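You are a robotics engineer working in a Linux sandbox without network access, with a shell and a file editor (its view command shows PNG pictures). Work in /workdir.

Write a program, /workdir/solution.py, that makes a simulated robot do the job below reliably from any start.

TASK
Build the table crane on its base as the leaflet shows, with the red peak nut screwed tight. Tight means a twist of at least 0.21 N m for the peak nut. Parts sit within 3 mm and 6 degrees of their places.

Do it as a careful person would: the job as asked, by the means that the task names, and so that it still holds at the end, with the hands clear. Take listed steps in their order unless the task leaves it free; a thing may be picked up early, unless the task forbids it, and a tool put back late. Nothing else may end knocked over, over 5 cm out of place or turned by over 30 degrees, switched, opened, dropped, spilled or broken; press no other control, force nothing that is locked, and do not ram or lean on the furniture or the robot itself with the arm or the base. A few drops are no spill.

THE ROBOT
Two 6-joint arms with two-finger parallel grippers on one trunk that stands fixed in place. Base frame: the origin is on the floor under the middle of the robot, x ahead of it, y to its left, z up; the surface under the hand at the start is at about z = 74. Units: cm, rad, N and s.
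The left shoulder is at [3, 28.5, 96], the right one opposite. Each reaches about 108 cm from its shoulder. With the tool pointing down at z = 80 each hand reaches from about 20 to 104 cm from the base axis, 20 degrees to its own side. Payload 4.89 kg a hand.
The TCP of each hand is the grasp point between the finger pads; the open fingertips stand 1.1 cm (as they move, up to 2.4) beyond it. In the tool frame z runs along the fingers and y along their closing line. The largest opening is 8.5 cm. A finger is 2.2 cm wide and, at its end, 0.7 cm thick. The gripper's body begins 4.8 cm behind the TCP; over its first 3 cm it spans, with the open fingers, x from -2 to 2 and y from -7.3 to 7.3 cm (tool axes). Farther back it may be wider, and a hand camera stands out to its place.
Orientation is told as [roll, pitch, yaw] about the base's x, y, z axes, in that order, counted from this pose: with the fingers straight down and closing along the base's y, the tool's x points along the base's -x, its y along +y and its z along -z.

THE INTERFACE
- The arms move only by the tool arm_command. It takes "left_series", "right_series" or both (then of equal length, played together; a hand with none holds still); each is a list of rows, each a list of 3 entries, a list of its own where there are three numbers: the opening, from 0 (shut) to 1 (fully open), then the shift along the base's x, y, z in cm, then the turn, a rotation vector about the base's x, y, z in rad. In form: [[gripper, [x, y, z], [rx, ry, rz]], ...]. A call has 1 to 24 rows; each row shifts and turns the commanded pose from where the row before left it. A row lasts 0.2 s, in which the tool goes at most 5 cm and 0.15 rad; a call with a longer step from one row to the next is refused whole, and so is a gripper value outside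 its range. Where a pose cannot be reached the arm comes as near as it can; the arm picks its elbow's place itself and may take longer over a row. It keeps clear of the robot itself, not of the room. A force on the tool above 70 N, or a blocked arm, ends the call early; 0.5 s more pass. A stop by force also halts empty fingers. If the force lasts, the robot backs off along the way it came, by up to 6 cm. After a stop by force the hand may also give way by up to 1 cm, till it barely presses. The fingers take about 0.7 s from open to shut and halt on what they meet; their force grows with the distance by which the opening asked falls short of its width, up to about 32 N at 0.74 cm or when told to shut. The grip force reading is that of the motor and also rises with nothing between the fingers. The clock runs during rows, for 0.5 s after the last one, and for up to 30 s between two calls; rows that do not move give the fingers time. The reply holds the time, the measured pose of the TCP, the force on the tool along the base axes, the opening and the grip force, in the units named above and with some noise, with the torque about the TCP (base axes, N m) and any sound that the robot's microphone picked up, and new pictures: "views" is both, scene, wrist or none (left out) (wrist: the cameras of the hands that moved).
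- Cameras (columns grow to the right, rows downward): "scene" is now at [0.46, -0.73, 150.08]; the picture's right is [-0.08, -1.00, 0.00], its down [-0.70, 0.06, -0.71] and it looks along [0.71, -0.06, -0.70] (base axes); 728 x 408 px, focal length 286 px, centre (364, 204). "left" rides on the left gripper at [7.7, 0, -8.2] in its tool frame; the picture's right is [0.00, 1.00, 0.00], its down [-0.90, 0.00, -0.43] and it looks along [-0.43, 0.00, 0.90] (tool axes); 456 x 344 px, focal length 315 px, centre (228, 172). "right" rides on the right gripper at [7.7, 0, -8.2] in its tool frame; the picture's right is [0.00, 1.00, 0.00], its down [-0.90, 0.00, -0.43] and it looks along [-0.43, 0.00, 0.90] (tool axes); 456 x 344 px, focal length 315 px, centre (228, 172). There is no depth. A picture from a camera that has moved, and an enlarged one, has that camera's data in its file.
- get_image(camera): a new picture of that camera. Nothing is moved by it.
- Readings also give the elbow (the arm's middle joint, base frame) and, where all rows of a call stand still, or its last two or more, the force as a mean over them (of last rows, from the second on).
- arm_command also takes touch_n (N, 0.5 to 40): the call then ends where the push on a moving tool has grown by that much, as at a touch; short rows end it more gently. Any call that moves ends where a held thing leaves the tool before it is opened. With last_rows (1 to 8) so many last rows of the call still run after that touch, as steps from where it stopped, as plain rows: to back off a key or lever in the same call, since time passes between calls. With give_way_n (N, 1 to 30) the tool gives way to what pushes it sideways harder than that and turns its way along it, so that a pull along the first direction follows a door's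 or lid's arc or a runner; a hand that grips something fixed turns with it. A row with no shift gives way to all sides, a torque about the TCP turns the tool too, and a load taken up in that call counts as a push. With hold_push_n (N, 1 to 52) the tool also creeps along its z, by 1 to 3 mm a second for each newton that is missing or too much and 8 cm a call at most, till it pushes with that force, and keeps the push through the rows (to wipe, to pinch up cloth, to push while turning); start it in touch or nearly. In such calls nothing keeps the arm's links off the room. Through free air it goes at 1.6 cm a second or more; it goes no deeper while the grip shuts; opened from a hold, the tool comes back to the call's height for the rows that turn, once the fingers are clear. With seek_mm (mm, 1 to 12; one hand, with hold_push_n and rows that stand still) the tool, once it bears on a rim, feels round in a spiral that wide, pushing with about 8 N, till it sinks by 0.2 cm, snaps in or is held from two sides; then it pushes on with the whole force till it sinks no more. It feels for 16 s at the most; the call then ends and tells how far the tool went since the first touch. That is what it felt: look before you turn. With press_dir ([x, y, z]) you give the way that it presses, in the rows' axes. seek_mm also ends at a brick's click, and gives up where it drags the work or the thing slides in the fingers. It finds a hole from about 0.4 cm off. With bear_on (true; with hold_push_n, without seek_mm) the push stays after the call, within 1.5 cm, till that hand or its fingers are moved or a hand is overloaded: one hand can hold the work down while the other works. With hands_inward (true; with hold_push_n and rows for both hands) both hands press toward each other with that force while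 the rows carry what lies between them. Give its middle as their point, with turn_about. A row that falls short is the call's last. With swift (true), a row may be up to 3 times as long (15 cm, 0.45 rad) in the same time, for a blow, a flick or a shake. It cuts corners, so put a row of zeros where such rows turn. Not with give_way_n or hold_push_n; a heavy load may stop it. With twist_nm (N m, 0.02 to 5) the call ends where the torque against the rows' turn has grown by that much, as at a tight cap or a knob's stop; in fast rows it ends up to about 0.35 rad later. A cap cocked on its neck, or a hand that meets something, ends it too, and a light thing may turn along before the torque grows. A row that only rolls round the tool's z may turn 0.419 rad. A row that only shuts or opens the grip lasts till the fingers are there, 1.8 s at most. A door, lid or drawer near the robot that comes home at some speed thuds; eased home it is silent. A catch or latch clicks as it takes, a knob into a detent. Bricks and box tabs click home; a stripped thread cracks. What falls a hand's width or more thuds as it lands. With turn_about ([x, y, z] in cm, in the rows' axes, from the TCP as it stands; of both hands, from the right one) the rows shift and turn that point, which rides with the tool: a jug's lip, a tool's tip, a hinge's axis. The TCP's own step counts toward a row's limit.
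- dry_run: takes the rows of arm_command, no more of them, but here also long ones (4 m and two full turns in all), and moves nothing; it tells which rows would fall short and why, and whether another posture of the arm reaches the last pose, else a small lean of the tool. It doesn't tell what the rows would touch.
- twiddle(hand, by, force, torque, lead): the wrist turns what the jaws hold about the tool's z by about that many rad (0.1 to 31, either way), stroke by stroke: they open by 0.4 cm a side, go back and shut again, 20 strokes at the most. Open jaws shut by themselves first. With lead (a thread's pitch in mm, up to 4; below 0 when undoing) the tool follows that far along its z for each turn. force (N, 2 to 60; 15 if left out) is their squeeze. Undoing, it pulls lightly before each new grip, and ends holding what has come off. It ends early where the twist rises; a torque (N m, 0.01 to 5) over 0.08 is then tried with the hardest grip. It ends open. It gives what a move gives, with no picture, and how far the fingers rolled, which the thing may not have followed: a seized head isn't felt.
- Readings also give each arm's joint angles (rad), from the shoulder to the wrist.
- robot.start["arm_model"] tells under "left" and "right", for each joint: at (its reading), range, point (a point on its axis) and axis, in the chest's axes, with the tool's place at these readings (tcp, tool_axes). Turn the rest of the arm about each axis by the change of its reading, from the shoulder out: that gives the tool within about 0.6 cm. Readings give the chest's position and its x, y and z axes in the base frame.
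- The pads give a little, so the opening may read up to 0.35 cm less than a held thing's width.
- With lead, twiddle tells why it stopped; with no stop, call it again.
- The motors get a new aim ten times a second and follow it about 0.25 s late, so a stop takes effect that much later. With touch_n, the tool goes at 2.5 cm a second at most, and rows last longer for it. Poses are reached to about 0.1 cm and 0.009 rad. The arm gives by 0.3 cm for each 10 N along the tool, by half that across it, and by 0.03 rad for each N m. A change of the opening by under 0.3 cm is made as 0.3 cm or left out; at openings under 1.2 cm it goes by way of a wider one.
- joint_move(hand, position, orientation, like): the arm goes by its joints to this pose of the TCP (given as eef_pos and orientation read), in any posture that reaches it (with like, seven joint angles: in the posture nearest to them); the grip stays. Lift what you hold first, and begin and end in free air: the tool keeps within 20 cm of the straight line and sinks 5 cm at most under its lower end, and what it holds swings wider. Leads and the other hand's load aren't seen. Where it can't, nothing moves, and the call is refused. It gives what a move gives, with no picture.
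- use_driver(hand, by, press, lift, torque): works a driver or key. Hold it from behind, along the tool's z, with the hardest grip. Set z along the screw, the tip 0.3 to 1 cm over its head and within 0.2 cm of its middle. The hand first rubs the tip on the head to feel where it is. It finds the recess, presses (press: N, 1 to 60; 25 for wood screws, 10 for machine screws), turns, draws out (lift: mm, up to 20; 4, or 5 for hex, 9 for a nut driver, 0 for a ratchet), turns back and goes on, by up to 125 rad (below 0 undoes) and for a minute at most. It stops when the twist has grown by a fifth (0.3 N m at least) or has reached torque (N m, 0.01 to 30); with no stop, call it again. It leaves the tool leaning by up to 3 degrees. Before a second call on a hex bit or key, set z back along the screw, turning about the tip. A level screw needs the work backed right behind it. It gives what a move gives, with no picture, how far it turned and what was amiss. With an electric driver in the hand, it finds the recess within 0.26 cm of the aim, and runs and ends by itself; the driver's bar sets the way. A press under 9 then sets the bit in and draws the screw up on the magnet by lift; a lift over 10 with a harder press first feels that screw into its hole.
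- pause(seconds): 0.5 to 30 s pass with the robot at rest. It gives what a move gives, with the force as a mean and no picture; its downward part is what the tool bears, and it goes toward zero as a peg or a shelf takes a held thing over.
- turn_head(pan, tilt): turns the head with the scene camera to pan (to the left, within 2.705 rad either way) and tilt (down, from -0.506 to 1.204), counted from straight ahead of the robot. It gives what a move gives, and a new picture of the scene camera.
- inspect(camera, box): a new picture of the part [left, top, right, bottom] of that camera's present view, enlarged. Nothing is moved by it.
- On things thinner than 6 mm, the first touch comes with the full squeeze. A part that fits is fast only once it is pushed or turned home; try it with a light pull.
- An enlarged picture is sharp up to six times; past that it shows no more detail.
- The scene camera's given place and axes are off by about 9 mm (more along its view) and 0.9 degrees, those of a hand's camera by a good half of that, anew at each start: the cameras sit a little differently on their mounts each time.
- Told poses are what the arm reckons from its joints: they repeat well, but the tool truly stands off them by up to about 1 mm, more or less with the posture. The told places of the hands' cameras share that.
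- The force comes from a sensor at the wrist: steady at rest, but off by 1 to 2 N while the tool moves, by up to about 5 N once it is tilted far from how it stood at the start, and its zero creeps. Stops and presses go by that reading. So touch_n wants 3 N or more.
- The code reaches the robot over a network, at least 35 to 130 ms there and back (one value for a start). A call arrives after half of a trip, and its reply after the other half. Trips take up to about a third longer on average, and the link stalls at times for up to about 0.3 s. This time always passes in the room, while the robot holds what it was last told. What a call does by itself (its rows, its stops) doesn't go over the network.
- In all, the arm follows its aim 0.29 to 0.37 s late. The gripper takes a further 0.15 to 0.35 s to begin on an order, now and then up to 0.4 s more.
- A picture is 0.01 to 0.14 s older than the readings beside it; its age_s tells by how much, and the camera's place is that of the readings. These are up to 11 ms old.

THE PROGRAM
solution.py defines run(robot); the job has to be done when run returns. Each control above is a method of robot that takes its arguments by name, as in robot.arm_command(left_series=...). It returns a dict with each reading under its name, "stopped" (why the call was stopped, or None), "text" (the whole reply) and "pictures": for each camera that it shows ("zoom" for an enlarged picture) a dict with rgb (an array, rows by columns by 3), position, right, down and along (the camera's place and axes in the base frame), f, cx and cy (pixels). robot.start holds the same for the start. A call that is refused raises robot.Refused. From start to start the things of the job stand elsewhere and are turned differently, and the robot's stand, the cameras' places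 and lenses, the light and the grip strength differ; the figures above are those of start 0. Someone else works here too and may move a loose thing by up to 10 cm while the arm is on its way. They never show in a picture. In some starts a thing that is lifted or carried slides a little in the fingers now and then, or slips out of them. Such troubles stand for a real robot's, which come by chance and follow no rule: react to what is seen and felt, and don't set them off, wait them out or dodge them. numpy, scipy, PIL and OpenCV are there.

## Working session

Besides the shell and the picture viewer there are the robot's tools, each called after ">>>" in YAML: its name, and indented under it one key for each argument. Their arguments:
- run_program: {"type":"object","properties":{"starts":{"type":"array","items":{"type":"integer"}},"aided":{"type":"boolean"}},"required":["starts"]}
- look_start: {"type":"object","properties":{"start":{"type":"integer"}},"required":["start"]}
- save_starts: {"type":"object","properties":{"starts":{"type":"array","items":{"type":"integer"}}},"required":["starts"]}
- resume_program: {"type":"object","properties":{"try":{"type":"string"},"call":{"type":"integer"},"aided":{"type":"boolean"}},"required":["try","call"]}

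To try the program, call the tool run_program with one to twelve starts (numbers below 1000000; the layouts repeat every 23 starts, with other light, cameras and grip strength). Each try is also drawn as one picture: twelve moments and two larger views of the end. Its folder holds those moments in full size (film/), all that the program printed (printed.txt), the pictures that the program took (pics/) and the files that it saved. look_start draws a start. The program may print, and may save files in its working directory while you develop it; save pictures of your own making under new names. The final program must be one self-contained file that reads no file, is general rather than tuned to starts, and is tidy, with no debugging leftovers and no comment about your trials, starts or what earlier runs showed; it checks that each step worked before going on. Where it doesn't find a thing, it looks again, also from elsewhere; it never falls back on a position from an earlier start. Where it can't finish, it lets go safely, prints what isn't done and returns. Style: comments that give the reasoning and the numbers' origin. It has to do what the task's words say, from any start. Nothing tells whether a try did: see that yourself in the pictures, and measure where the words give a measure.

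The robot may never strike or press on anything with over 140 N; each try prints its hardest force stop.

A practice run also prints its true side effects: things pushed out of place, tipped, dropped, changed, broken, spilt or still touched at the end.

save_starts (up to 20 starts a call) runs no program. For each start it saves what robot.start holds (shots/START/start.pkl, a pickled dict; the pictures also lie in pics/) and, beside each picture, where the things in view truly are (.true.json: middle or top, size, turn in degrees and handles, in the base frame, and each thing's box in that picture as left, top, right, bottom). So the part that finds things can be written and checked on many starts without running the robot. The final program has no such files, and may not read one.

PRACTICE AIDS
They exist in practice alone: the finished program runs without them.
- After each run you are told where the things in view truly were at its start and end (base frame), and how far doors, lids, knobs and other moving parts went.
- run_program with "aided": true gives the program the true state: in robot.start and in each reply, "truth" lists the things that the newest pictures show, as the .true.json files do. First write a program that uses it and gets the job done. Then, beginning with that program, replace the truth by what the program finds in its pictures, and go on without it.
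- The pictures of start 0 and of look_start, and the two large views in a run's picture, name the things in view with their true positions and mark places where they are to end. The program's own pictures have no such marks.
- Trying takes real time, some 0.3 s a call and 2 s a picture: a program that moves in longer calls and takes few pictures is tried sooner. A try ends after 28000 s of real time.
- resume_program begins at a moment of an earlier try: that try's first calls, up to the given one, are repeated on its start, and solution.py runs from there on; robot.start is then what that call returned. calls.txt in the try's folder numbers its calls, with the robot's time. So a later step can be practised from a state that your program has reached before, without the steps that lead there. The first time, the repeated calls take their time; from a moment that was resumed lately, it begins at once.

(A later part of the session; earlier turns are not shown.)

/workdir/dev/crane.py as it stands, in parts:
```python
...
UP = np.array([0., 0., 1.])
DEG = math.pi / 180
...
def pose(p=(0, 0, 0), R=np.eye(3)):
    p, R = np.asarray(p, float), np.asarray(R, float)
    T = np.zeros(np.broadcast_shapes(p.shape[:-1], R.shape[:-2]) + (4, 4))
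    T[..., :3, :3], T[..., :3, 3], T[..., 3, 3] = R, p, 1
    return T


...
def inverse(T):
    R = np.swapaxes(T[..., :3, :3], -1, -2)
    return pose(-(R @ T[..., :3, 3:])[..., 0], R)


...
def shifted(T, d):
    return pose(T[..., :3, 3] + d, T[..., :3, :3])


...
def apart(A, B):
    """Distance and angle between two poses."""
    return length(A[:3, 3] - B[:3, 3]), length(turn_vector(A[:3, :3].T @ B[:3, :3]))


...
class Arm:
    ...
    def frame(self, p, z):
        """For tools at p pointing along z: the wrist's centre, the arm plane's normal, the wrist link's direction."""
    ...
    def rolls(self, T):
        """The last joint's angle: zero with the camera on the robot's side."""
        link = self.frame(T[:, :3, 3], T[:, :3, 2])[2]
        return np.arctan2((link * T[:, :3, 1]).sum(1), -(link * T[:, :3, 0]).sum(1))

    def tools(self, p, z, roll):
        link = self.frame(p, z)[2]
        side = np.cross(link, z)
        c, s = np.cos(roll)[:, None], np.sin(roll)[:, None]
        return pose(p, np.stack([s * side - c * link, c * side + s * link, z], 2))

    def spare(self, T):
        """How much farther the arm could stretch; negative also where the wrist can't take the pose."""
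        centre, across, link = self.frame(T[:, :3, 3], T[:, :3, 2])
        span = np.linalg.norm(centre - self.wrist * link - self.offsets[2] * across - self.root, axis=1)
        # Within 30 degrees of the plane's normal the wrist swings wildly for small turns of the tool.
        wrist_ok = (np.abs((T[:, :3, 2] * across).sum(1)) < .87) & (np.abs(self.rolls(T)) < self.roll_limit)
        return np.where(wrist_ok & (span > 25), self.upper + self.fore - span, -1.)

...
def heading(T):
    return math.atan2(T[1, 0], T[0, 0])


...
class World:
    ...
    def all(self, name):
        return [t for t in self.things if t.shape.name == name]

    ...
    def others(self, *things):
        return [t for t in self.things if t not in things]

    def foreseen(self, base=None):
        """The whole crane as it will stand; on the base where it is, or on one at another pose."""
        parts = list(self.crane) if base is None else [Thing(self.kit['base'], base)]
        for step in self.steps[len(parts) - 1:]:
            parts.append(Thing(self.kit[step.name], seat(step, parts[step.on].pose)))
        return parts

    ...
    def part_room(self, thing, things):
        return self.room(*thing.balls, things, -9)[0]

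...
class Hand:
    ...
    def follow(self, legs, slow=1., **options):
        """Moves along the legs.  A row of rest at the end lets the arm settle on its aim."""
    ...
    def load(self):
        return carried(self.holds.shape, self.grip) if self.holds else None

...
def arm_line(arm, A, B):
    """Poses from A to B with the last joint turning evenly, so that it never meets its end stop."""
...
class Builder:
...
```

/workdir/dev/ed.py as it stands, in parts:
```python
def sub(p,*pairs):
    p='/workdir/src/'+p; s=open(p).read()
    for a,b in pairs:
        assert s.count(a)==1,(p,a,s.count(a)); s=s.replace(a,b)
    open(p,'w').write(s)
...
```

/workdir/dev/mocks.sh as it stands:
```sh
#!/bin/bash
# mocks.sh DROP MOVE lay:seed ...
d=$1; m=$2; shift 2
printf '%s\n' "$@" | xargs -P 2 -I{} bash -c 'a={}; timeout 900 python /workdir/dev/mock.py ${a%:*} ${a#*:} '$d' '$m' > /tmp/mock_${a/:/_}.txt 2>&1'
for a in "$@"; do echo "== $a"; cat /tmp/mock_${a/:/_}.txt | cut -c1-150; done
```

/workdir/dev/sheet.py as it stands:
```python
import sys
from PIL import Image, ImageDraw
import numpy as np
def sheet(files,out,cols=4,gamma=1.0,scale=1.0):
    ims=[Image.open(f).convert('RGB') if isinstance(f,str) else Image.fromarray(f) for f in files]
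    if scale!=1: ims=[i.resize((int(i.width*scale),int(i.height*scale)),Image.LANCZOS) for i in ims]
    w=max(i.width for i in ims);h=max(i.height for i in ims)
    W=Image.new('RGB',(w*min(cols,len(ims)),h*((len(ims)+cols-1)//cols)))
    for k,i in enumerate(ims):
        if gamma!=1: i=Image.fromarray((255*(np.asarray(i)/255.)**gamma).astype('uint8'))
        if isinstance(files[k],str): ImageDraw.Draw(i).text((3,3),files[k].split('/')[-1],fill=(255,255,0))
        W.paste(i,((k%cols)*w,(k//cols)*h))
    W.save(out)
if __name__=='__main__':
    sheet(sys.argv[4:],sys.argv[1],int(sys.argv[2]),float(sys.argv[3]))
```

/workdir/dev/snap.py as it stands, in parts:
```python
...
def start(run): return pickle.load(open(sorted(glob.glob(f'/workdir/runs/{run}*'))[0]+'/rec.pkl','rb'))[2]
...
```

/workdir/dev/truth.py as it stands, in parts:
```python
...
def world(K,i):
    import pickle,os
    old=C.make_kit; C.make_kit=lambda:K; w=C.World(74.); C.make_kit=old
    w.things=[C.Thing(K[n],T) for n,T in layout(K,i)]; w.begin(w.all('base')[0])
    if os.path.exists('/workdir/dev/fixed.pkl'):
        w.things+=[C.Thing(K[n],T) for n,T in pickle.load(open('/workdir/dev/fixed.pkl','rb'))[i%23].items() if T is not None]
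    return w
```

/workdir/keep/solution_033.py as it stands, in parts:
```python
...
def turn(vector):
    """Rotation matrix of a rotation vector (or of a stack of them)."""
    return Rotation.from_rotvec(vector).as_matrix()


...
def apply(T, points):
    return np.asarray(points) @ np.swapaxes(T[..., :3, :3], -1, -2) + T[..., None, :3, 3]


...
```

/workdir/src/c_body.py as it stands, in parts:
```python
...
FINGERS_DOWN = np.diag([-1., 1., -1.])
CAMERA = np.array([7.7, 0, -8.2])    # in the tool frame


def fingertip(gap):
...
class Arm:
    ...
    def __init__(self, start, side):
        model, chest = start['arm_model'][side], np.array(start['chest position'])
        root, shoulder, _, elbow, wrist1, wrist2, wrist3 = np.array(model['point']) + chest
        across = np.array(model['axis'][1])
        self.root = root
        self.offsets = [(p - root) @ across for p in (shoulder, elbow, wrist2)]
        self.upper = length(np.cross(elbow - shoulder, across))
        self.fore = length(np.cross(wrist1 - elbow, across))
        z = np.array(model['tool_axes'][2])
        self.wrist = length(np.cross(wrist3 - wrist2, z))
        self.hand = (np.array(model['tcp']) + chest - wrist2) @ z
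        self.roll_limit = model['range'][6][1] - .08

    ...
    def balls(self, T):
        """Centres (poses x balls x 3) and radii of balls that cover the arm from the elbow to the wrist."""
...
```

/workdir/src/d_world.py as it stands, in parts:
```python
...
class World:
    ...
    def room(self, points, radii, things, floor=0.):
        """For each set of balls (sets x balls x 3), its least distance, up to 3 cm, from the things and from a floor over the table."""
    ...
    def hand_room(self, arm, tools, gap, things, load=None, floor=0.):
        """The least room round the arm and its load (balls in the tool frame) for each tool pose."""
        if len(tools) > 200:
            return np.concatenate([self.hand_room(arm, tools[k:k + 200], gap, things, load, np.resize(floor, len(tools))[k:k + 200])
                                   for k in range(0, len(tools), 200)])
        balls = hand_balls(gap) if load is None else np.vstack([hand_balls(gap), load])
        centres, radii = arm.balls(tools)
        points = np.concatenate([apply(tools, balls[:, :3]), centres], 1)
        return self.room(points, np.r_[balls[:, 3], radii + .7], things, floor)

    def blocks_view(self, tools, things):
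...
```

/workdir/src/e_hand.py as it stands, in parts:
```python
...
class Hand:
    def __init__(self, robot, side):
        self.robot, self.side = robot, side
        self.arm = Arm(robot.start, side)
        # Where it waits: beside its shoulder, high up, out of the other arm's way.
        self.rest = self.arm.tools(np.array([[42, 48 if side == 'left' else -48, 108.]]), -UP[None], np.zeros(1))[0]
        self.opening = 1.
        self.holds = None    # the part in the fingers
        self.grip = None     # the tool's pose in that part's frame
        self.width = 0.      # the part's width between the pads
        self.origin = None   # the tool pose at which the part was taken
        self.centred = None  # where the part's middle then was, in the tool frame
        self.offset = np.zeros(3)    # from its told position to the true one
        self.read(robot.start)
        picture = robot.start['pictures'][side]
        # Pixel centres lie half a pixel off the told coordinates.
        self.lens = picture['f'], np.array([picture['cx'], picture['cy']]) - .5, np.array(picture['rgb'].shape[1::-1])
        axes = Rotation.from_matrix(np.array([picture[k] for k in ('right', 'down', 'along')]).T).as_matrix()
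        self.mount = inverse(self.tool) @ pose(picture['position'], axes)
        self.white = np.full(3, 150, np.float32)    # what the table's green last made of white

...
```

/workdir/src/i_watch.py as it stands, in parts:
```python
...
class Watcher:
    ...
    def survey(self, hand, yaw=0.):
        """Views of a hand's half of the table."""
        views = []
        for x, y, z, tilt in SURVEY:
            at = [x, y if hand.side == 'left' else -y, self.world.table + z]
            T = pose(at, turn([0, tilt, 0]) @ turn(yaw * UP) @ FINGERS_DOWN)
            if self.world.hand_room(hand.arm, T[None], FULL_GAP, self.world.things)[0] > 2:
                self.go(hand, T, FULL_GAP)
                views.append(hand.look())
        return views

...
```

```bash
cd /workdir; cat > solution.py <<'EOF'
import sys,pickle,json; sys.path.insert(0,'/workdir/dev')
from crane import *
np.set_printoptions(precision=2,suppress=True)
class Spy:
    def __init__(s,r): s.r=r; s.start=r.start; s.Refused=r.Refused
    def arm_command(s,**k): s.last=s.r.arm_command(**k); return s.last
def run(robot):
    robot=Spy(robot); b=Builder(robot); L,R=b.hands
    for h in (L,R): h.follow([arm_line(h.arm,h.tool,h.rest)])
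    d=json.load(open('/workdir/runs/033_start68/pics/391_left.json'))
    C=pose(d['position'],Rotation.from_matrix(np.array([d[k] for k in ('right','down','along')]).T).as_matrix())
    T=C@inverse(L.mount); print(T,L.arm.frame(T[None,:3,3],T[None,:3,2])[0],L.arm.rolls(T[None]),L.arm.spare(T[None]))
    mid=L.arm.tools(np.array([[62,0,112.]]),-UP[None],L.arm.rolls(T[None]))[0]
    for far in (0,1):
        if far: R.follow([arm_line(R.arm,R.tool,shifted(R.rest,[-10,-18,4]))])
        L.follow([arm_line(L.arm,L.tool,mid)])
        for G in (T,shifted(T,[0,0,-4]),shifted(T,[0,0,-9]),shifted(T,[-3,-3,0]),shifted(T,[-3,-3,-4])):
            st=L.follow([arm_line(L.arm,L.tool,G)]); r=robot.last
            print(far,G[:3,3],st,np.round(apart(L.tool,G),2),[l for l in r['text'].splitlines() if not l.startswith(('left_','right_','t:','chest','head'))][:3],np.round(r['left_joint angles'],2))
        L.follow([arm_line(L.arm,L.tool,mid)])
EOF
```

```text
(no output)
```

>>> run_program:
  starts: [68]
  aided: true

```text
start 68: the program ran to its end; ended at 36 s after 17 calls; force stops 0; side effects: none; picture: runs/035_start68/film.png
truly, at the start (base frame, cm): crane base middle [72.7, -30.3, 75.9], turned -171.0 degrees; ballast slab middle [74.2, -14.4, 74.8], turned -167.0 degrees; ballast slab middle [76.2, 16.5, 74.8], turned 85.0 degrees; ballast slab middle [64.1, 12.7, 74.8], turned -107.0 degrees; ballast slab middle [73.7, 0.2, 74.8], turned -126.0 degrees; mast section middle [73.4, -48.0, 77.3], turned -27.0 degrees; mast section middle [63.0, -12.8, 77.3], turned 112.0 degrees; mast section middle [89.5, -24.0, 77.3], turned -16.0 degrees; slewing deck middle [91.3, -46.3, 76.7], turned -76.0 degrees; crane jib middle [93.1, -2.6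, 75.1], turned -110.0 degrees; crane cab middle [64.8, -42.5, 75.5], turned -50.0 degrees; counterweight middle [78.6, 7.4, 75.5], turned 165.0 degrees; counterweight middle [68.1, 20.2, 75.5], turned 131.0 degrees; crane winch middle [92.9, 19.2, 75.5], turned 20.0 degrees; hook block middle [81.7, -17.7, 74.9], turned -7.0 degrees; peak nut middle [60.2, -34.3, 75.3], turned -176.0 degrees
truly, at the end (base frame, cm): crane base middle [72.7, -30.3, 75.9], turned -171.0 degrees; ballast slab middle [74.2, -14.4, 74.8], turned -167.0 degrees; ballast slab middle [76.2, 16.5, 74.8], turned 85.0 degrees; ballast slab middle [64.1, 12.7, 74.8], turned -107.0 degrees; ballast slab middle [73.7, 0.2, 74.8], turned -126.0 degrees; mast section middle [73.4, -48.0, 77.3], turned -27.0 degrees; mast section middle [63.0, -12.8, 77.3], turned 112.0 degrees; mast section middle [89.5, -24.0, 77.3], turned -16.0 degrees; slewing deck middle [91.3, -46.3, 76.7], turned -76.0 degrees; crane jib middle [93.1, -2.6, 75.1], turned -110.0 degrees; crane cab middle [64.8, -42.5, 75.5], turned -50.0 degrees; counterweight middle [78.6, 7.4, 75.5], turned 165.0 degrees; counterweight middle [68.1, 20.2, 75.5], turned 131.0 degrees; crane winch middle [92.9, 19.2, 75.5], turned 20.0 degrees; hook block middle [81.7, -17.7, 74.9], turned -7.0 degrees; peak nut middle [60.2, -34.3, 75.3], turned -176.0 degrees
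[[ -0.76  -0.17   0.63  54.23]
 [ -0.13   0.98   0.11 -33.72]
 [ -0.64   0.    -0.77 107.67]
 [  0.     0.     0.     1.  ]] [[ 38.94 -36.45 126.24]] [-1.09] [2.4]
0 [ 54.23 -33.72 107.67] None [0.1 0. ] ["left joints allow a turn about the tool's z of: [4.014, -1.92]"] [1.02 0.98 0.   0.5  1.78 2.21 1.09]
0 [ 54.23 -33.72 103.67] None [0.05 0.01] ["left joints allow a turn about the tool's z of: [4.014, -1.92]"] [1.01 0.98 0.   0.59 1.86 2.21 1.09]
0 [ 54.23 -33.72  98.67] None [0.06 0.01] ["left joints allow a turn about the tool's z of: [4.014, -1.92]"] [1.02 0.99 0.   0.71 2.   2.21 1.09]
0 [ 51.23 -36.72 107.67] None [3.14 0.  ] ['left hand out of reach, approached as far as the arm can: row 3 (row 3: the arm would meet the other arm; short by 1.8 cm and 0.0 rad)', "left joints allow a turn about the tool's z of: [4.189, -1.92]"] [1.05 1.03 0.   0.48 1.78 2.22 1.13]
0 [ 51.23 -36.72 103.67] None [0.43 0.03] ["left joints allow a turn about the tool's z of: [4.189, -1.92]"] [1.05 1.03 0.   0.48 1.8  2.19 1.13]
1 [ 54.23 -33.72 107.67] None [0.05 0.01] ["left joints allow a turn about the tool's z of: [4.014, -1.92]"] [1.02 0.99 0.   0.48 1.77 2.22 1.08]
1 [ 54.23 -33.72 103.67] None [0.03 0.  ] ["left joints allow a turn about the tool's z of: [4.014, -1.92]"] [1.01 0.97 0.   0.62 1.9  2.21 1.08]
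1 [ 54.23 -33.72  98.67] None [0.03 0.  ] ["left joints allow a turn about the tool's z of: [4.014, -1.92]"] [1.01 0.99 0.   0.72 2.01 2.21 1.08]
1 [ 51.23 -36.72 107.67] None [0.07 0.01] ["left joints allow a turn about the tool's z of: [4.189, -1.92]"] [1.06 1.11 0.   0.24 1.6  2.22 1.15]
1 [ 51.23 -36.72 103.67] None [0.12 0.01] ["left joints allow a turn about the tool's z of: [4.189, -1.92]"] [1.06 1.06 0.   0.43 1.76 2.22 1.14]
```

```bash
cd /workdir; cp keep/solution_033.py solution.py; python - <<'EOF'
import sys; sys.path.insert(0,'dev')
from ed import *
sub('c_body.py',
("CAMERA = np.array([7.7, 0, -8.2])    # in the tool frame\n",
 "CAMERA = np.array([7.7, 0, -8.2])    # in the tool frame\nREST = np.array([42, 48, 108.])      # where the left hand waits: beside its shoulder, high up, out of the other arm's way\n"),
("        self.root = root\n","        self.root = root\n        self.mirror = np.array([1, 1 if side == 'left' else -1, 1])    # from a place of the left arm's to this arm's\n"))
sub('e_hand.py',
("""        # Where it waits: beside its shoulder, high up, out of the other arm's way.
        self.rest = self.arm.tools(np.array([[42, 48 if side == 'left' else -48, 108.]]), -UP[None], np.zeros(1))[0]
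""","""        self.rest = self.arm.tools(REST[None] * self.arm.mirror, -UP[None], np.zeros(1))[0]
"""))
sub('d_world.py',
("""        points = np.concatenate([apply(tools, balls[:, :3]), centres], 1)
        return self.room(points, np.r_[balls[:, 3], radii + .7], things, floor)
""","""        points, radii = np.concatenate([apply(tools, balls[:, :3]), centres], 1), np.r_[balls[:, 3], radii + .7]
        # The waiting arm fills what is behind, outside and above its hand, whose open fingers stand out by up to 8 cm.
        off = np.maximum((points * arm.mirror - REST * [1, -1, 1]) * [1, 1, -1], 0)
        return np.minimum(self.room(points, radii, things, floor), (np.linalg.norm(off, axis=2) - radii - 8).min(1))
"""))
sub('i_watch.py',
("""            at = [x, y if hand.side == 'left' else -y, self.world.table + z]
            T = pose(at, turn([0, tilt, 0]) @ turn(yaw * UP) @ FINGERS_DOWN)
""","""            T = pose([x, y, self.world.table + z] * hand.arm.mirror, turn([0, tilt, 0]) @ turn(yaw * UP) @ FINGERS_DOWN)
"""))
EOF
./build.sh; python - <<'EOF'
import sys; sys.path.insert(0,'/workdir/dev')
from vt import *
S=pickle.load(open('/workdir/shots/0/start.pkl','rb')); w=World(74.)
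T=np.array([[-0.76,-0.17,0.63,54.23],[-0.13,0.98,0.11,-33.72],[-0.64,0,-0.77,107.67],[0,0,0,1]]); T[:3,:3]=Rotation.from_matrix(T[:3,:3]).as_matrix()
L,R=[Hand(type('R',(),{'start':S}),s) for s in('left','right')]
M=np.diag([1,-1,1,1.])
for d in ([0,0,0],[-3,-3,0],[0,3,0],[0,6,0],[8,0,0]): print(d,w.hand_room(L.arm,shifted(T,d)[None],3,[]),w.hand_room(R.arm,(M@shifted(T,d)@M)[None],3,[]))
for h in (L,R): print(h.rest[:3,3],w.hand_room(h.arm,np.array([h.rest,h.tool]),8.5,[]))
import json,glob
for f in sorted(glob.glob('/workdir/runs/033_start79/pics/*_*t.json'))[55:100]:
    d=json.load(open(f)); print(f.split('/')[-1][:-5],np.round(d['position']),end='; ')
EOF
```

```text
[0, 0, 0] [-2.144] [-2.145]
[-3, -3, 0] [-5.144] [-5.145]
[0, 3, 0] [0.856] [0.855]
[0, 6, 0] [3.] [3.]
[8, 0, 0] [-1.639] [-1.64]
[ 42.  48. 108.] [3. 3.]
[ 42. -48. 108.] [3. 3.]
210_right [ 84.  -1. 103.]; 215_right [ 97. -21.  93.]; 221_right [ 70. -22.  90.]; 223_right [ 70. -22.  94.]; 228_right [ 70. -22.  94.]; 233_left [ 68. -25.  91.]; 240_left [ 61. -13. 108.]; 242_left [ 80.  -4. 104.]; 247_right [ 68. -35.  88.]; 251_right [ 73.   9. 110.]; 253_right [ 65.   1. 119.]; 255_right [ 73.   9. 107.]; 258_right [ 73.   1. 116.]; 260_right [ 63. -20.  86.]; 264_right [ 63. -20.  90.]; 267_right [ 70.  -3. 107.]; 269_right [ 76.   5. 110.]; 274_left [ 65. -20.  91.]; 278_left [ 76.   9. 113.]; 280_left [ 76.   9. 109.]; 287_left [ 76.   9. 111.]; 291_right [ 83. -14.  90.]; 295_right [ 81. -34.  86.]; 299_right [ 81. -34.  90.]; 303_right [ 81. -49.  93.]; 308_right [ 65. -19.  80.]; 312_right [ 65. -19.  84.]; 318_left [ 67. -12.  91.]; 323_left [ 76.   9. 113.]; 325_left [ 76.   9. 109.]; 332_left [ 90.  14. 108.]; 336_left [ 88.  16. 107.]; 340_left [ 85.  18. 107.]; 343_left [ 82.  17. 107.];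 347_left [ 78.  15. 107.]; 351_left [ 69.  17. 119.]; 353_left [ 68.  13. 120.]; 356_left [ 76.  10. 113.]; 365_left [ 69.  17. 119.]; 367_left [ 68.  13. 120.]; 370_left [ 76.   9. 112.]; 378_left [ 69.  17. 119.]; 380_left [ 68.  13. 120.]; 383_left [85. 23. 91.]; 387_left [ 80.  10. 111.]; 
```

```bash
cd /workdir; P=runs/033_start79/pics; python dev/sheet.py pics/o.png 4 0.8 $P/{215,221,223,228}_right.png $P/{233,240,242}_left.png $P/{247,251,253,255,258,260,264,267,269}_right.png $P/{274,278,280,287}_left.png
```

```text
(no output)
```

View /workdir/pics/o.png

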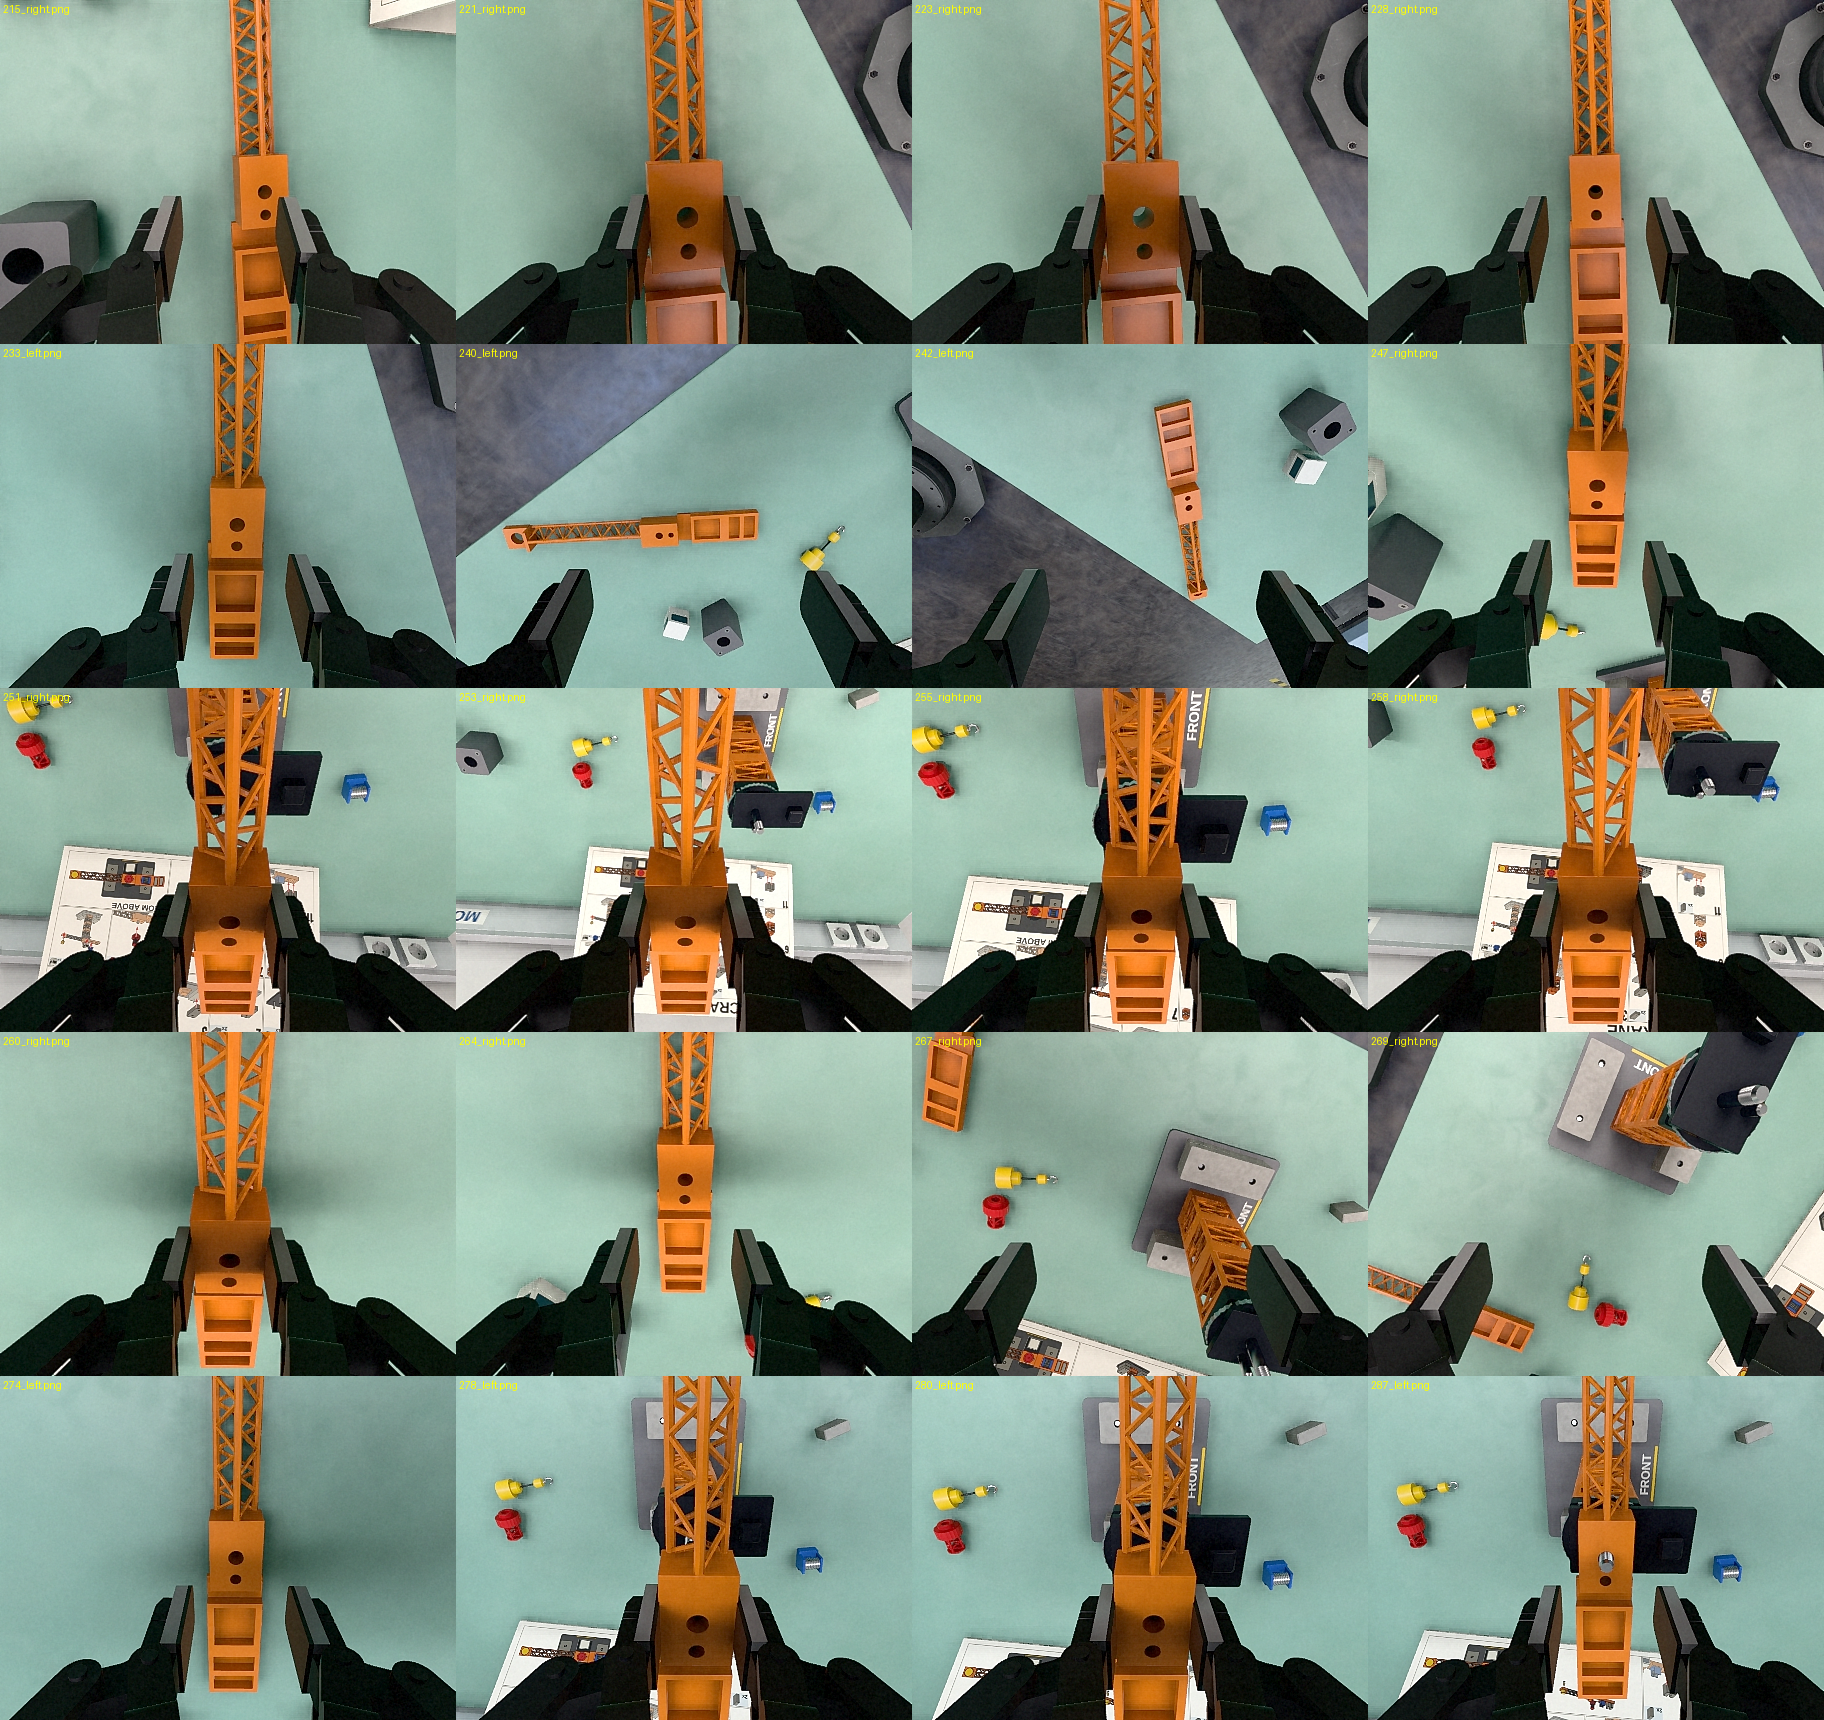

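```bash
cd /workdir; python - <<'EOF'
import sys; sys.path.insert(0,'dev')
from vt import *
for l in range(23):
    try:
        w=truth.world(K,l); print(l,w.crane[0].pose[:2,3].round(),round(heading(w.crane[0].pose)/DEG),w.foreseen()[13].pose[:2,3].round())
    except Exception as e: print(l,'-',e)
EOF
cat dev/truth.py; head -30 dev/t13.py; grep -l next_move dev/*.py
```

```text
0 [72. -7.] -32 [ 87. -16.]
1 [82. -7.] -79 [ 86. -24.]
2 [81. -1.] -82 [ 84. -19.]
3 [83. -4.] -83 [ 85. -21.]
4 [77. -7.] -28 [ 93. -15.]
5 [66. -2.] -88 [ 67. -20.]
6 [73.  4.] -180 [56.  4.]
7 [78. -8.] -90 [ 78. -25.]
8 [81.  4.] -178 [63.  3.]
9 [71.  5.] 107 [66. 21.]
10 [89.  6.] -175 [72.  4.]
11 [78. -3.] -96 [ 76. -20.]
12 [77.  4.] -87 [ 78. -13.]
13 [76. -5.] 178 [58. -5.]
14 [80. 11.] 178 [62. 11.]
15 [79.  5.] -83 [ 81. -13.]
16 [76.  2.] 7 [94.  4.]
17 [ 70. -10.] 0 [ 87. -10.]
18 [ 80. -13.] -85 [ 82. -30.]
19 [78. -4.] -92 [ 78. -22.]
20 - [Errno 2] No such file or directory: '/workdir/shots/20/pics/000_scene.true.json'
21 - [Errno 2] No such file or directory: '/workdir/shots/21/pics/000_scene.true.json'
22 - [Errno 2] No such file or directory: '/workdir/shots/22/pics/000_scene.true.json'
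"""Development only: true poses from the practice aids."""
import json,numpy as np
import crane as C
NAMES={'ballast slab':'slab','counterweight':'counterweight','crane base':'base','crane cab':'cab','crane jib':'jib','crane winch':'winch','hook block':'hook','mast section':'mast','peak nut':'nut','slewing deck':'deck'}
CEN={'slab':(0,0,.8),'counterweight':(0,0,1.5),'base':(0,0,1.9),'cab':(0,0,1.5),'jib':(3.6,0,1.1),'winch':(0,0,1.5),'hook':(0,0,-1.7),'mast':(0,0,3.3),'nut':(0,0,2.2),'deck':(0,-1.35,2.75)}
def topose(K,t):
    n=NAMES[t['name']]; s=K[n]; yaw=np.radians(t['yaw'])
    if t['tilt']<8:
        R=C.spin(yaw)[:3,:3]
    else:
        r=s.rests[0]; h=np.arctan2(r[1,2],r[0,2]); want=yaw-(np.pi/2-.035 if n=='hook' else 0)
        R=(C.spin(want-h)@r)[:3,:3]
    T=C.pose(np.array(t['centre'])-R@CEN[n],R)
    if t['tilt']>=8: T[2,3]=74+s.rests[0][2,3]
    return n,T
def layout(K,i):
    th={}
    for c in('scene','left','right'):
        for t in json.load(open(f'/workdir/shots/{i%23}/pics/000_{c}.true.json'))['things']: th[(t['name'],tuple(t['centre']))]=t
    return [topose(K,t) for k,t in sorted(th.items())]
_K=None
def world(K,i):
    import pickle,os
    old=C.make_kit; C.make_kit=lambda:K; w=C.World(74.); C.make_kit=old
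    w.things=[C.Thing(K[n],T) for n,T in layout(K,i)]; w.begin(w.all('base')[0])
    if os.path.exists('/workdir/dev/fixed.pkl'):
        w.things+=[C.Thing(K[n],T) for n,T in pickle.load(open('/workdir/dev/fixed.pkl','rb'))[i%23].items() if T is not None]
    return w
"""Development only: the insets as measured, and the way in for the moves of recorded runs."""
from vt import *
import snap,glob,replay
run=sys.argv[1]; r=replay.Fake(run,60); b=Builder(r)
try: b.watcher.get_bearings(0.)
except replay.End as e: print(e)
I=b.world.insets; im=cv2.applyColorMap(np.clip(I*8,0,255).astype('uint8'),cv2.COLORMAP_JET); im[np.abs(I-11)<.3]=255; im[np.abs(I-19)<.3]=0; im[I<=0]=60
for t in b.world.things:
    p=2*(t.middle[:2]-CELLS[0,0]); cv2.circle(im,(int(p[1]),int(p[0])),3,(255,0,255),-1)
cv2.imwrite('/workdir/pics/o.png',cv2.resize(im[::-1,::-1],None,fx=3,fy=3))
dev/crane.py
dev/crane014.py
dev/crane032.py
dev/t12.py
dev/t8.py
```

>>> save_starts:
  starts: [20,21,22]

```text
shots/20: start.pkl, pics/000_scene.true.json, pics/000_right.true.json, pics/000_left.true.json
shots/21: start.pkl, pics/000_scene.true.json, pics/000_right.true.json, pics/000_left.true.json
shots/22: start.pkl, pics/000_scene.true.json, pics/000_right.true.json, pics/000_left.true.json
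```

```bash
cd /workdir; python - <<'EOF'
import sys; sys.path.insert(0,'dev')
from vt import *
F=pickle.load(open('dev/fixed.pkl','rb')); print(type(F),len(F)); print({k:(None if v is None else v[:3,3]) for k,v in F[18].items()})
V=load('031_start20/',range(50,60)); v=list(V.values())[0]; print([(t.shape.name,t.pose[:3,3]) for t in v.things if t.shape.name in('stand','leaflet')])
EOF
```

```text
<class 'dict'> 20
{'leaflet': array([104.52, -16.25,  74.  ]), 'stand': array([ 84.805, -42.341,  74.   ])}
[('leaflet', array([107.022, -21.5  ,  73.922])), ('stand', array([ 89.587, -36.781,  73.922]))]
```

```bash
cd /workdir; python - <<'EOF'
import sys; sys.path.insert(0,'dev')
from vt import *
F=pickle.load(open('dev/fixed.pkl','rb'))
V=load('031_start20/',range(50,60)); v=list(V.values())[0]; F[20]={t.shape.name:t.pose for t in v.things if t.shape.name in('stand','leaflet')}
F[22]={'leaflet':F[20]['leaflet'],'stand':pose([84,-39.5,74.])}
pickle.dump(F,open('dev/fixed.pkl','wb'))
w=truth.world(K,22); print(len(w.things),w.part_room(w.all('stand')[0],w.others(w.all('stand')[0])))
EOF
dev/mocks.sh 0 0 22:1 18:1; grep " move " runs/mock_22_1/notes.txt | cut -c1-80
```

```text
18 2.282508555237513
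== 22:1
320 705s Step 13: the hook is not to be seen in its place.
401 840s The crane is built and its nut is tight.
calls 402 t 843.0500000000378 cpu 224 real 225 MB 534
MOCK 22 1 built 15 rolled 37.5
== 18:1
277 651s Step 12: the right hand has no free way.
374 823s The crane is built and its nut is tight.
calls 375 t 827.3500000000245 cpu 194 real 196 MB 400
MOCK 18 1 built 15 rolled 37.5
 35    59   37 move right slab True 0.54 0.00 0.00 
 52    93   41 move right slab True 0.55 0.00 0.00 
 67   117   45 move right slab True 0.52 0.00 0.00 
 81   137   50 move right slab True 0.64 170.00 10.00 
 95   160   58 move right jib False 1.29 30.00 30.00 
106   180   87 move right nut False 2.72 60.00 40.41 
118   202   99 move right mast True 0.00 0.00 0.00 
133   226  107 move right mast True 0.00 0.00 0.00 
147   246  115 move right mast True 0.00 0.00 0.00 
161   268  121 move right deck True 0.06 0.00 0.00 
175   292  128 move right jib True 0.29 10.00 10.06 
191   325  138 move right nut True 0.12 0.00 0.04 
225   532  150 move left winch False 0.42 0.00 0.00 
237   554  153 move right winch True 0.10 0.00 0.15 
259   591  163 move right cab True 0.09 0.00 0.00 
281   628  175 move left hook False 2.22 110.00 29.84 
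294   657  180 move left hook True 1.44 50.00 30.08 
333   731  199 move right hook True 1.45 40.00 40.16 
356   775  208 move right counterweight True 0.26 0.00 0.00 
376   803  215 move right counterweight True 0.31 0.00 0.00 
```

```bash
cd /workdir; sed -n '/^294 .* move/,/^333 .* move/p' runs/mock_22_1/notes.txt | cut -c1-150; echo; grep -B22 -A22 "no free way" runs/mock_18_1/notes.txt | cut -c1-150
```

```text
294   657  180 move left hook True 1.44 50.00 30.08 
295   659  180 way 1 3.00 3.40
297   662  180 refit hook 0.91 [0.01 0.01]
298   664  180 at pick None [0.00 -0.00 -0.00]
299   665  180 gap 2.41 2.40
299   665  180 draw in [0.00] False
299   665  180 way 2 2.51 2.41
302   673  180 built jib 0.84 0.51 [-0.02 0.00 -0.00] [0.21 0.13 0.05]
302   673  182 in hand hook 0.92 [-0.00 0.00 0.01] [0.17 0.10 -0.21] 2.41
302   673  182 way 1 0.60 2.41
304   675  182 built jib 0.85 1.10 [0.04 -0.00 0.01] [-0.29 -0.08 -0.03]
304   675  184 in hand hook 0.92 [-0.01 0.01 0.01] [0.06 0.06 -0.08] 2.41
304   675  184 way 1 0.57 2.41
305   676  184 above [0.00 0.00 5.70]
307   681  186 gauge 0.65 0.64 [-0.10 0.03 -0.06]
307   681  186 ease 3.30 None [0.00 0.00 3.30]
309   687  187 gauge 0.65 0.65 [-0.14 0.05 -0.04]
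309   687  187 ease 0.05 None [-0.00 -0.00 0.05]
311   689  187 way 1 2.17 3.41
314   693  187 way 1 1.27 8.53
316   696  187 built jib 0.83 0.87 [-0.01 0.00 0.01] [-0.03 0.05 0.01]
316   696  188 rival 0.02 0.03 7.23
316   696  188 seated hook 0.02 1.39 [-0.04 -0.02 -0.02] [0.24 -0.02 0.00]
316   696  188 way 1 3.00 8.53
318   700  188 way 1 3.00 8.53
320   705  188 built jib 0.87 1.53 [0.00 0.00 0.00] [-0.08 -0.01 -0.02]
320   705  189 rival 0.02 0.03 15.79
320   705  189 seated hook 0.02 2.85 [0.02 -0.27 0.09] [3.24 -4.67 1.92]
320   705  189 !! Step 13: the hook is not to be seen in its place.
320   705  189 way 1 3.00 8.53
321   710  189 way 1 3.00 8.53
323   713  189 way 1 3.00 8.53
325   716  190 built base 0.87 0.64 [0.00 0.00 -0.00] [0.01 -0.01 0.00]
325   716  190 built slab 0.88 1.44 [-0.00 0.00 0.00] [0.00 0.01 -0.01]
325   716  190 built slab 0.82 0.49 [-0.00 0.00 0.00] [-0.01 0.01 -0.06]
325   716  190 built mast 0.94 0.35 [-0.00 0.00 0.00] [-0.00 0.00 -0.29]
325   716  191 built mast 0.55 0.41 [0.12 -0.04 0.00] [-0.01 0.00 0.75]
325   716  191 built mast 0.59 0.27 [-0.07 0.01 0.00] [0.01 0.01 -0.17]
325   716  191 built deck 0.72 0.55 [-0.01 0.02 -0.01] [0.08 0.09 0.18]
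325   716  192 built jib 0.82 1.10 [0.00 -0.01 -0.00] [0.38 -0.21 -0.01]
325   716  192 built nut 0.89 2.00 [0.01 -0.00 0.01] [-0.06 0.09 0.51]
325   716  192 built winch 0.72 1.27 [-0.01 0.03 0.02] [-0.16 0.12 -0.30]
325   716  192 built cab 0.88 2.00 [-0.02 -0.02 -0.01] [0.09 0.18 -0.03]
325   716  192 way 1 3.00 8.53
327   720  192 way 1 3.00 8.53
329   724  193 way 1 3.00 8.53
331   727  193 way 1 3.00 8.53
333   731  197 guess hook 0.84 [64.54 -46.79 75.21] 79.75 True
333   731  197 tracked hook 0.84 [64.54 -46.79 75.21] 79.75 True
333   731  199 move right hook True 1.45 40.00 40.16 

255   607  135 draw in [0.00] False
255   607  135 way 2 2.30 2.60
258   615  135 built jib 0.93 0.59 [-0.04 -0.00 -0.02] [-0.27 -0.25 -0.13]
258   615  137 in hand winch 0.91 [-0.01 0.00 -0.00] [0.05 0.00 -0.02] 2.60
258   615  137 way 1 0.59 2.60
260   617  138 built jib 0.91 1.00 [-0.02 -0.00 0.03] [-0.03 0.18 -0.01]
260   617  140 in hand winch 0.90 [-0.00 0.00 0.00] [0.02 0.00 -0.03] 2.60
260   617  140 way 1 0.55 2.60
261   618  140 above [-0.00 0.00 1.50]
263   621  141 gauge 0.70 0.73 [-0.04 -0.00 -0.02]
263   621  141 ease 0.45 None [-0.00 0.00 0.45]
265   623  142 gauge 0.70 0.68 [-0.03 -0.00 -0.03]
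265   623  142 ease 0.15 None [-0.00 0.00 0.15]
266   624  142 way 1 1.89 3.60
269   628  143 way 1 3.00 8.53
271   631  143 built jib 0.87 1.38 [0.02 -0.01 0.00] [-0.06 -0.00 -0.01]
271   631  143 rival 0.77 0.63 11.22
271   631  143 seated winch 0.77 1.58 [0.04 -0.02 -0.00] [-0.48 0.29 0.07]
271   631  146 move right cab True 1.02 20.00 20.00 
271   631  146 way 1 3.00 8.53
273   637  147 way 3 1.16 4.00
277   651  147 refit cab 0.89 [0.02 0.02]
277   651  149 !! Step 12: the right hand has no free way.
278   652  149 way 2 0.81 8.53
281   664  150 way 1 3.00 8.53
283   668  152 move right cab True 1.39 40.00 39.98 
284   669  152 way 4 0.84 4.00
287   680  153 refit cab 0.89 [0.04 0.02]
287   680  154 way 5 0.84 4.00
290   692  154 at pick None [0.00 0.00 0.00]
291   693  154 gap 3.08 3.00
291   693  154 draw in [0.00] False
291   693  155 way 2 0.88 3.08
294   700  155 built deck 0.73 0.49 [0.01 -0.02 -0.00] [0.04 -0.11 -0.15]
294   700  157 in hand cab 0.85 [0.00 -0.02 0.00] [0.17 -0.09 -0.04] 3.08
294   700  157 way 1 0.60 3.08
296   702  158 built deck 0.75 0.94 [-0.01 0.00 0.00] [0.01 0.07 0.06]
296   702  160 in hand cab 0.87 [0.00 0.01 -0.00] [0.15 -0.14 -0.03] 3.08
296   702  160 way 1 0.60 3.08
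297   703  160 above [0.00 -0.00 1.70]
299   706  162 gauge 0.63 0.58 [-0.06 0.00 -0.03]
299   706  162 ease 0.65 None [0.00 -0.00 0.65]
301   708  163 gauge 0.63 0.55 [-0.04 -0.01 -0.01]
301   708  163 ease 0.15 None [0.00 -0.00 0.15]
302   709  163 way 1 2.30 4.08
```

```bash
cd /workdir; python dev/strip.py /tmp/final.py; awk 'length>130 {print FILENAME": "length": "$0}' src/*.py | grep -v "note("
```

```text
2708 lines; longest 148 ; over 130: 30
src/d_world.py: 141:         """Starts the crane.  Of the two counterweights, the one farther from the robot goes in first: the fingers then lean away from it."""
src/d_world.py: 145:         return shape.name == self.step.name and askew < 5 * DEG and aside < SEATED and -SEATED < height < SEATED + THREAD * (shape.name == 'nut')
src/d_world.py: 136:         """For each set of balls (sets x balls x 3), its least distance, up to 3 cm, from the things and from a floor over the table."""
src/d_world.py: 132:             return np.concatenate([self.hand_room(arm, tools[k:k + 200], gap, things, load, np.resize(floor, len(tools))[k:k + 200])
src/f_plan.py: 136:         return np.array([world.hand_room(arm, shifted(tools, -sag * UP), gap, things, load, floor - sag) for sag in [0] + [SAG] * wary])
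src/f_plan.py: 133:         """Well spaced spots on the table; first those with much room that are near the part, in easy reach and clear of the edge."""
src/f_plan.py: 133:         """The tool pose at which a hand sets down what it holds: in a rest, as near to one as the hand can turn it, or as it was."""
src/f_plan.py: 141:                         and find_way(world, hand.arm, shifted(hand.tool, LIFT * UP), shifted(tool, LIFT * UP), hand.gap, things, hand.load)):
src/f_plan.py: 141:     """For each direction that points down in a rest: the angle to the nearest rest from which the part's own grips lead to its usual one."""
src/h_search.py: 134:         whole.edges.append(np.c_[apply(T, edges[:, :3]), (edges[:, 3:12].reshape(-1, 3) @ T[:3, :3].T).reshape(-1, 9), edges[:, 12:]])
src/h_search.py: 136:             outlines.append(scale * np.clip(eye[:2] + rays[..., :2] * (z - eye[2]) / np.minimum(rays[..., 2:], -1) - spot, -most, most))
src/h_search.py: 135:         poses = [fit(shape, T, chosen, RESTING) for T in rough_poses(shape, chosen, spot, floor, shape.rests[:1], 4)] if chosen else []
src/h_search.py: 139:     starts = [fit(shape, T, chosen, LEANING, reaches, by_colour=True) for T in rough_poses(shape, chosen, spot, floor, leanings(shape), 8)]
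src/i_watch.py: 141:         if gap and min(self.world.hand_room(hand.arm, hand.tool[None], g, self.world.things)[0] for g in np.linspace(hand.gap, gap, 5)) > .5:
src/i_watch.py: 141:         while hand.holds and 0 < lift < 6 and world.room(apply(shifted(hand.tool, lift * UP), load[:, :3])[None], load[:, 3], things)[0] < 0:
src/i_watch.py: 137:         """Views of a point from a distance.  Each stance is a wrist roll and an outward tilt; the hand comes as near to it as it can."""
src/i_watch.py: 148:         self.go(hand, max(tools, key=lambda T: min(abs(unit((T @ hand.mount)[:3, 3] - point) @ axis), .7) - .15 * apart(T, hand.tool)[1]), FULL_GAP)
src/i_watch.py: 132:         return max(tools, key=lambda T: world.room(apply(T, behind)[None], 1.5 * far, things, -99)[0] - .1 * apart(T, hand.tool)[0],
src/i_watch.py: 131:             merit = min(np.linalg.eigvalsh(marks.normals.T * weights @ marks.normals)[0] / 90, 1) - .015 * rank - .5 * bool(hidden)
src/i_watch.py: 135:         """Brings the pose of a part of the crane up to date.  Gives whether the views show it there, or None if they leave it open."""
src/i_watch.py: 137:         """Looks at the crane; in doubt, from more sides.  A part that isn't in its place, and all after it, no longer count as built."""
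src/i_watch.py: 138:         """The cells in front of the leaflet where a part may show.  It may overhang the edge, but the floor could pass for a grey one."""
src/i_watch.py: 137:             covered = any(length((other.middle - part.middle)[:2]) < 1 and other.shape is part.shape and other.middle[2] > part.middle[2]
src/i_watch.py: 139:                 yield part.pose[2, 3] + top[2] + top[5], np.linalg.norm(CELLS[..., None, :] - part.balls[0][0, ::3, :2], axis=3).min(2) < 2
src/i_watch.py: 139:                 yield self.look_at(hand, world.crane[0].middle, 30, (-1.6, 0), (1.6, 0), (2.7, 0)) + self.look_at(hand, place, 24, (0, .3))
src/j_build.py: 136:             self.crane_unsure = any(length((part.middle - self.unsure_at)[:2]) < part.shape.radius + 8 for part in self.world.crane[1:])
src/j_build.py: 131:             watcher.go(hand, watcher.vantage(hand, goal(clear - LIFT), hand.gap, below, world.place[:3, 3], (6.5, 9.5)), lift=lift)
src/j_build.py: 140:                 if not all(self.suits(hand, goal(h), hand.width + gap, world.others(thing)) for h, gap in ((0, 0), (0, SLACK), (clear, 0))):
src/j_build.py: 137:         for last, doubt, reaches in ((False, [.1, .1, .3, .03, .03, .05], (.3, .15, .1)), (True, LEANING / 3, (1, .7, .5, .3, .15, .1))):
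src/j_build.py: 132:         """Checks the crane and turns the jib back in line with the base.  Tightening twists the tower by the play of its joints."""
```

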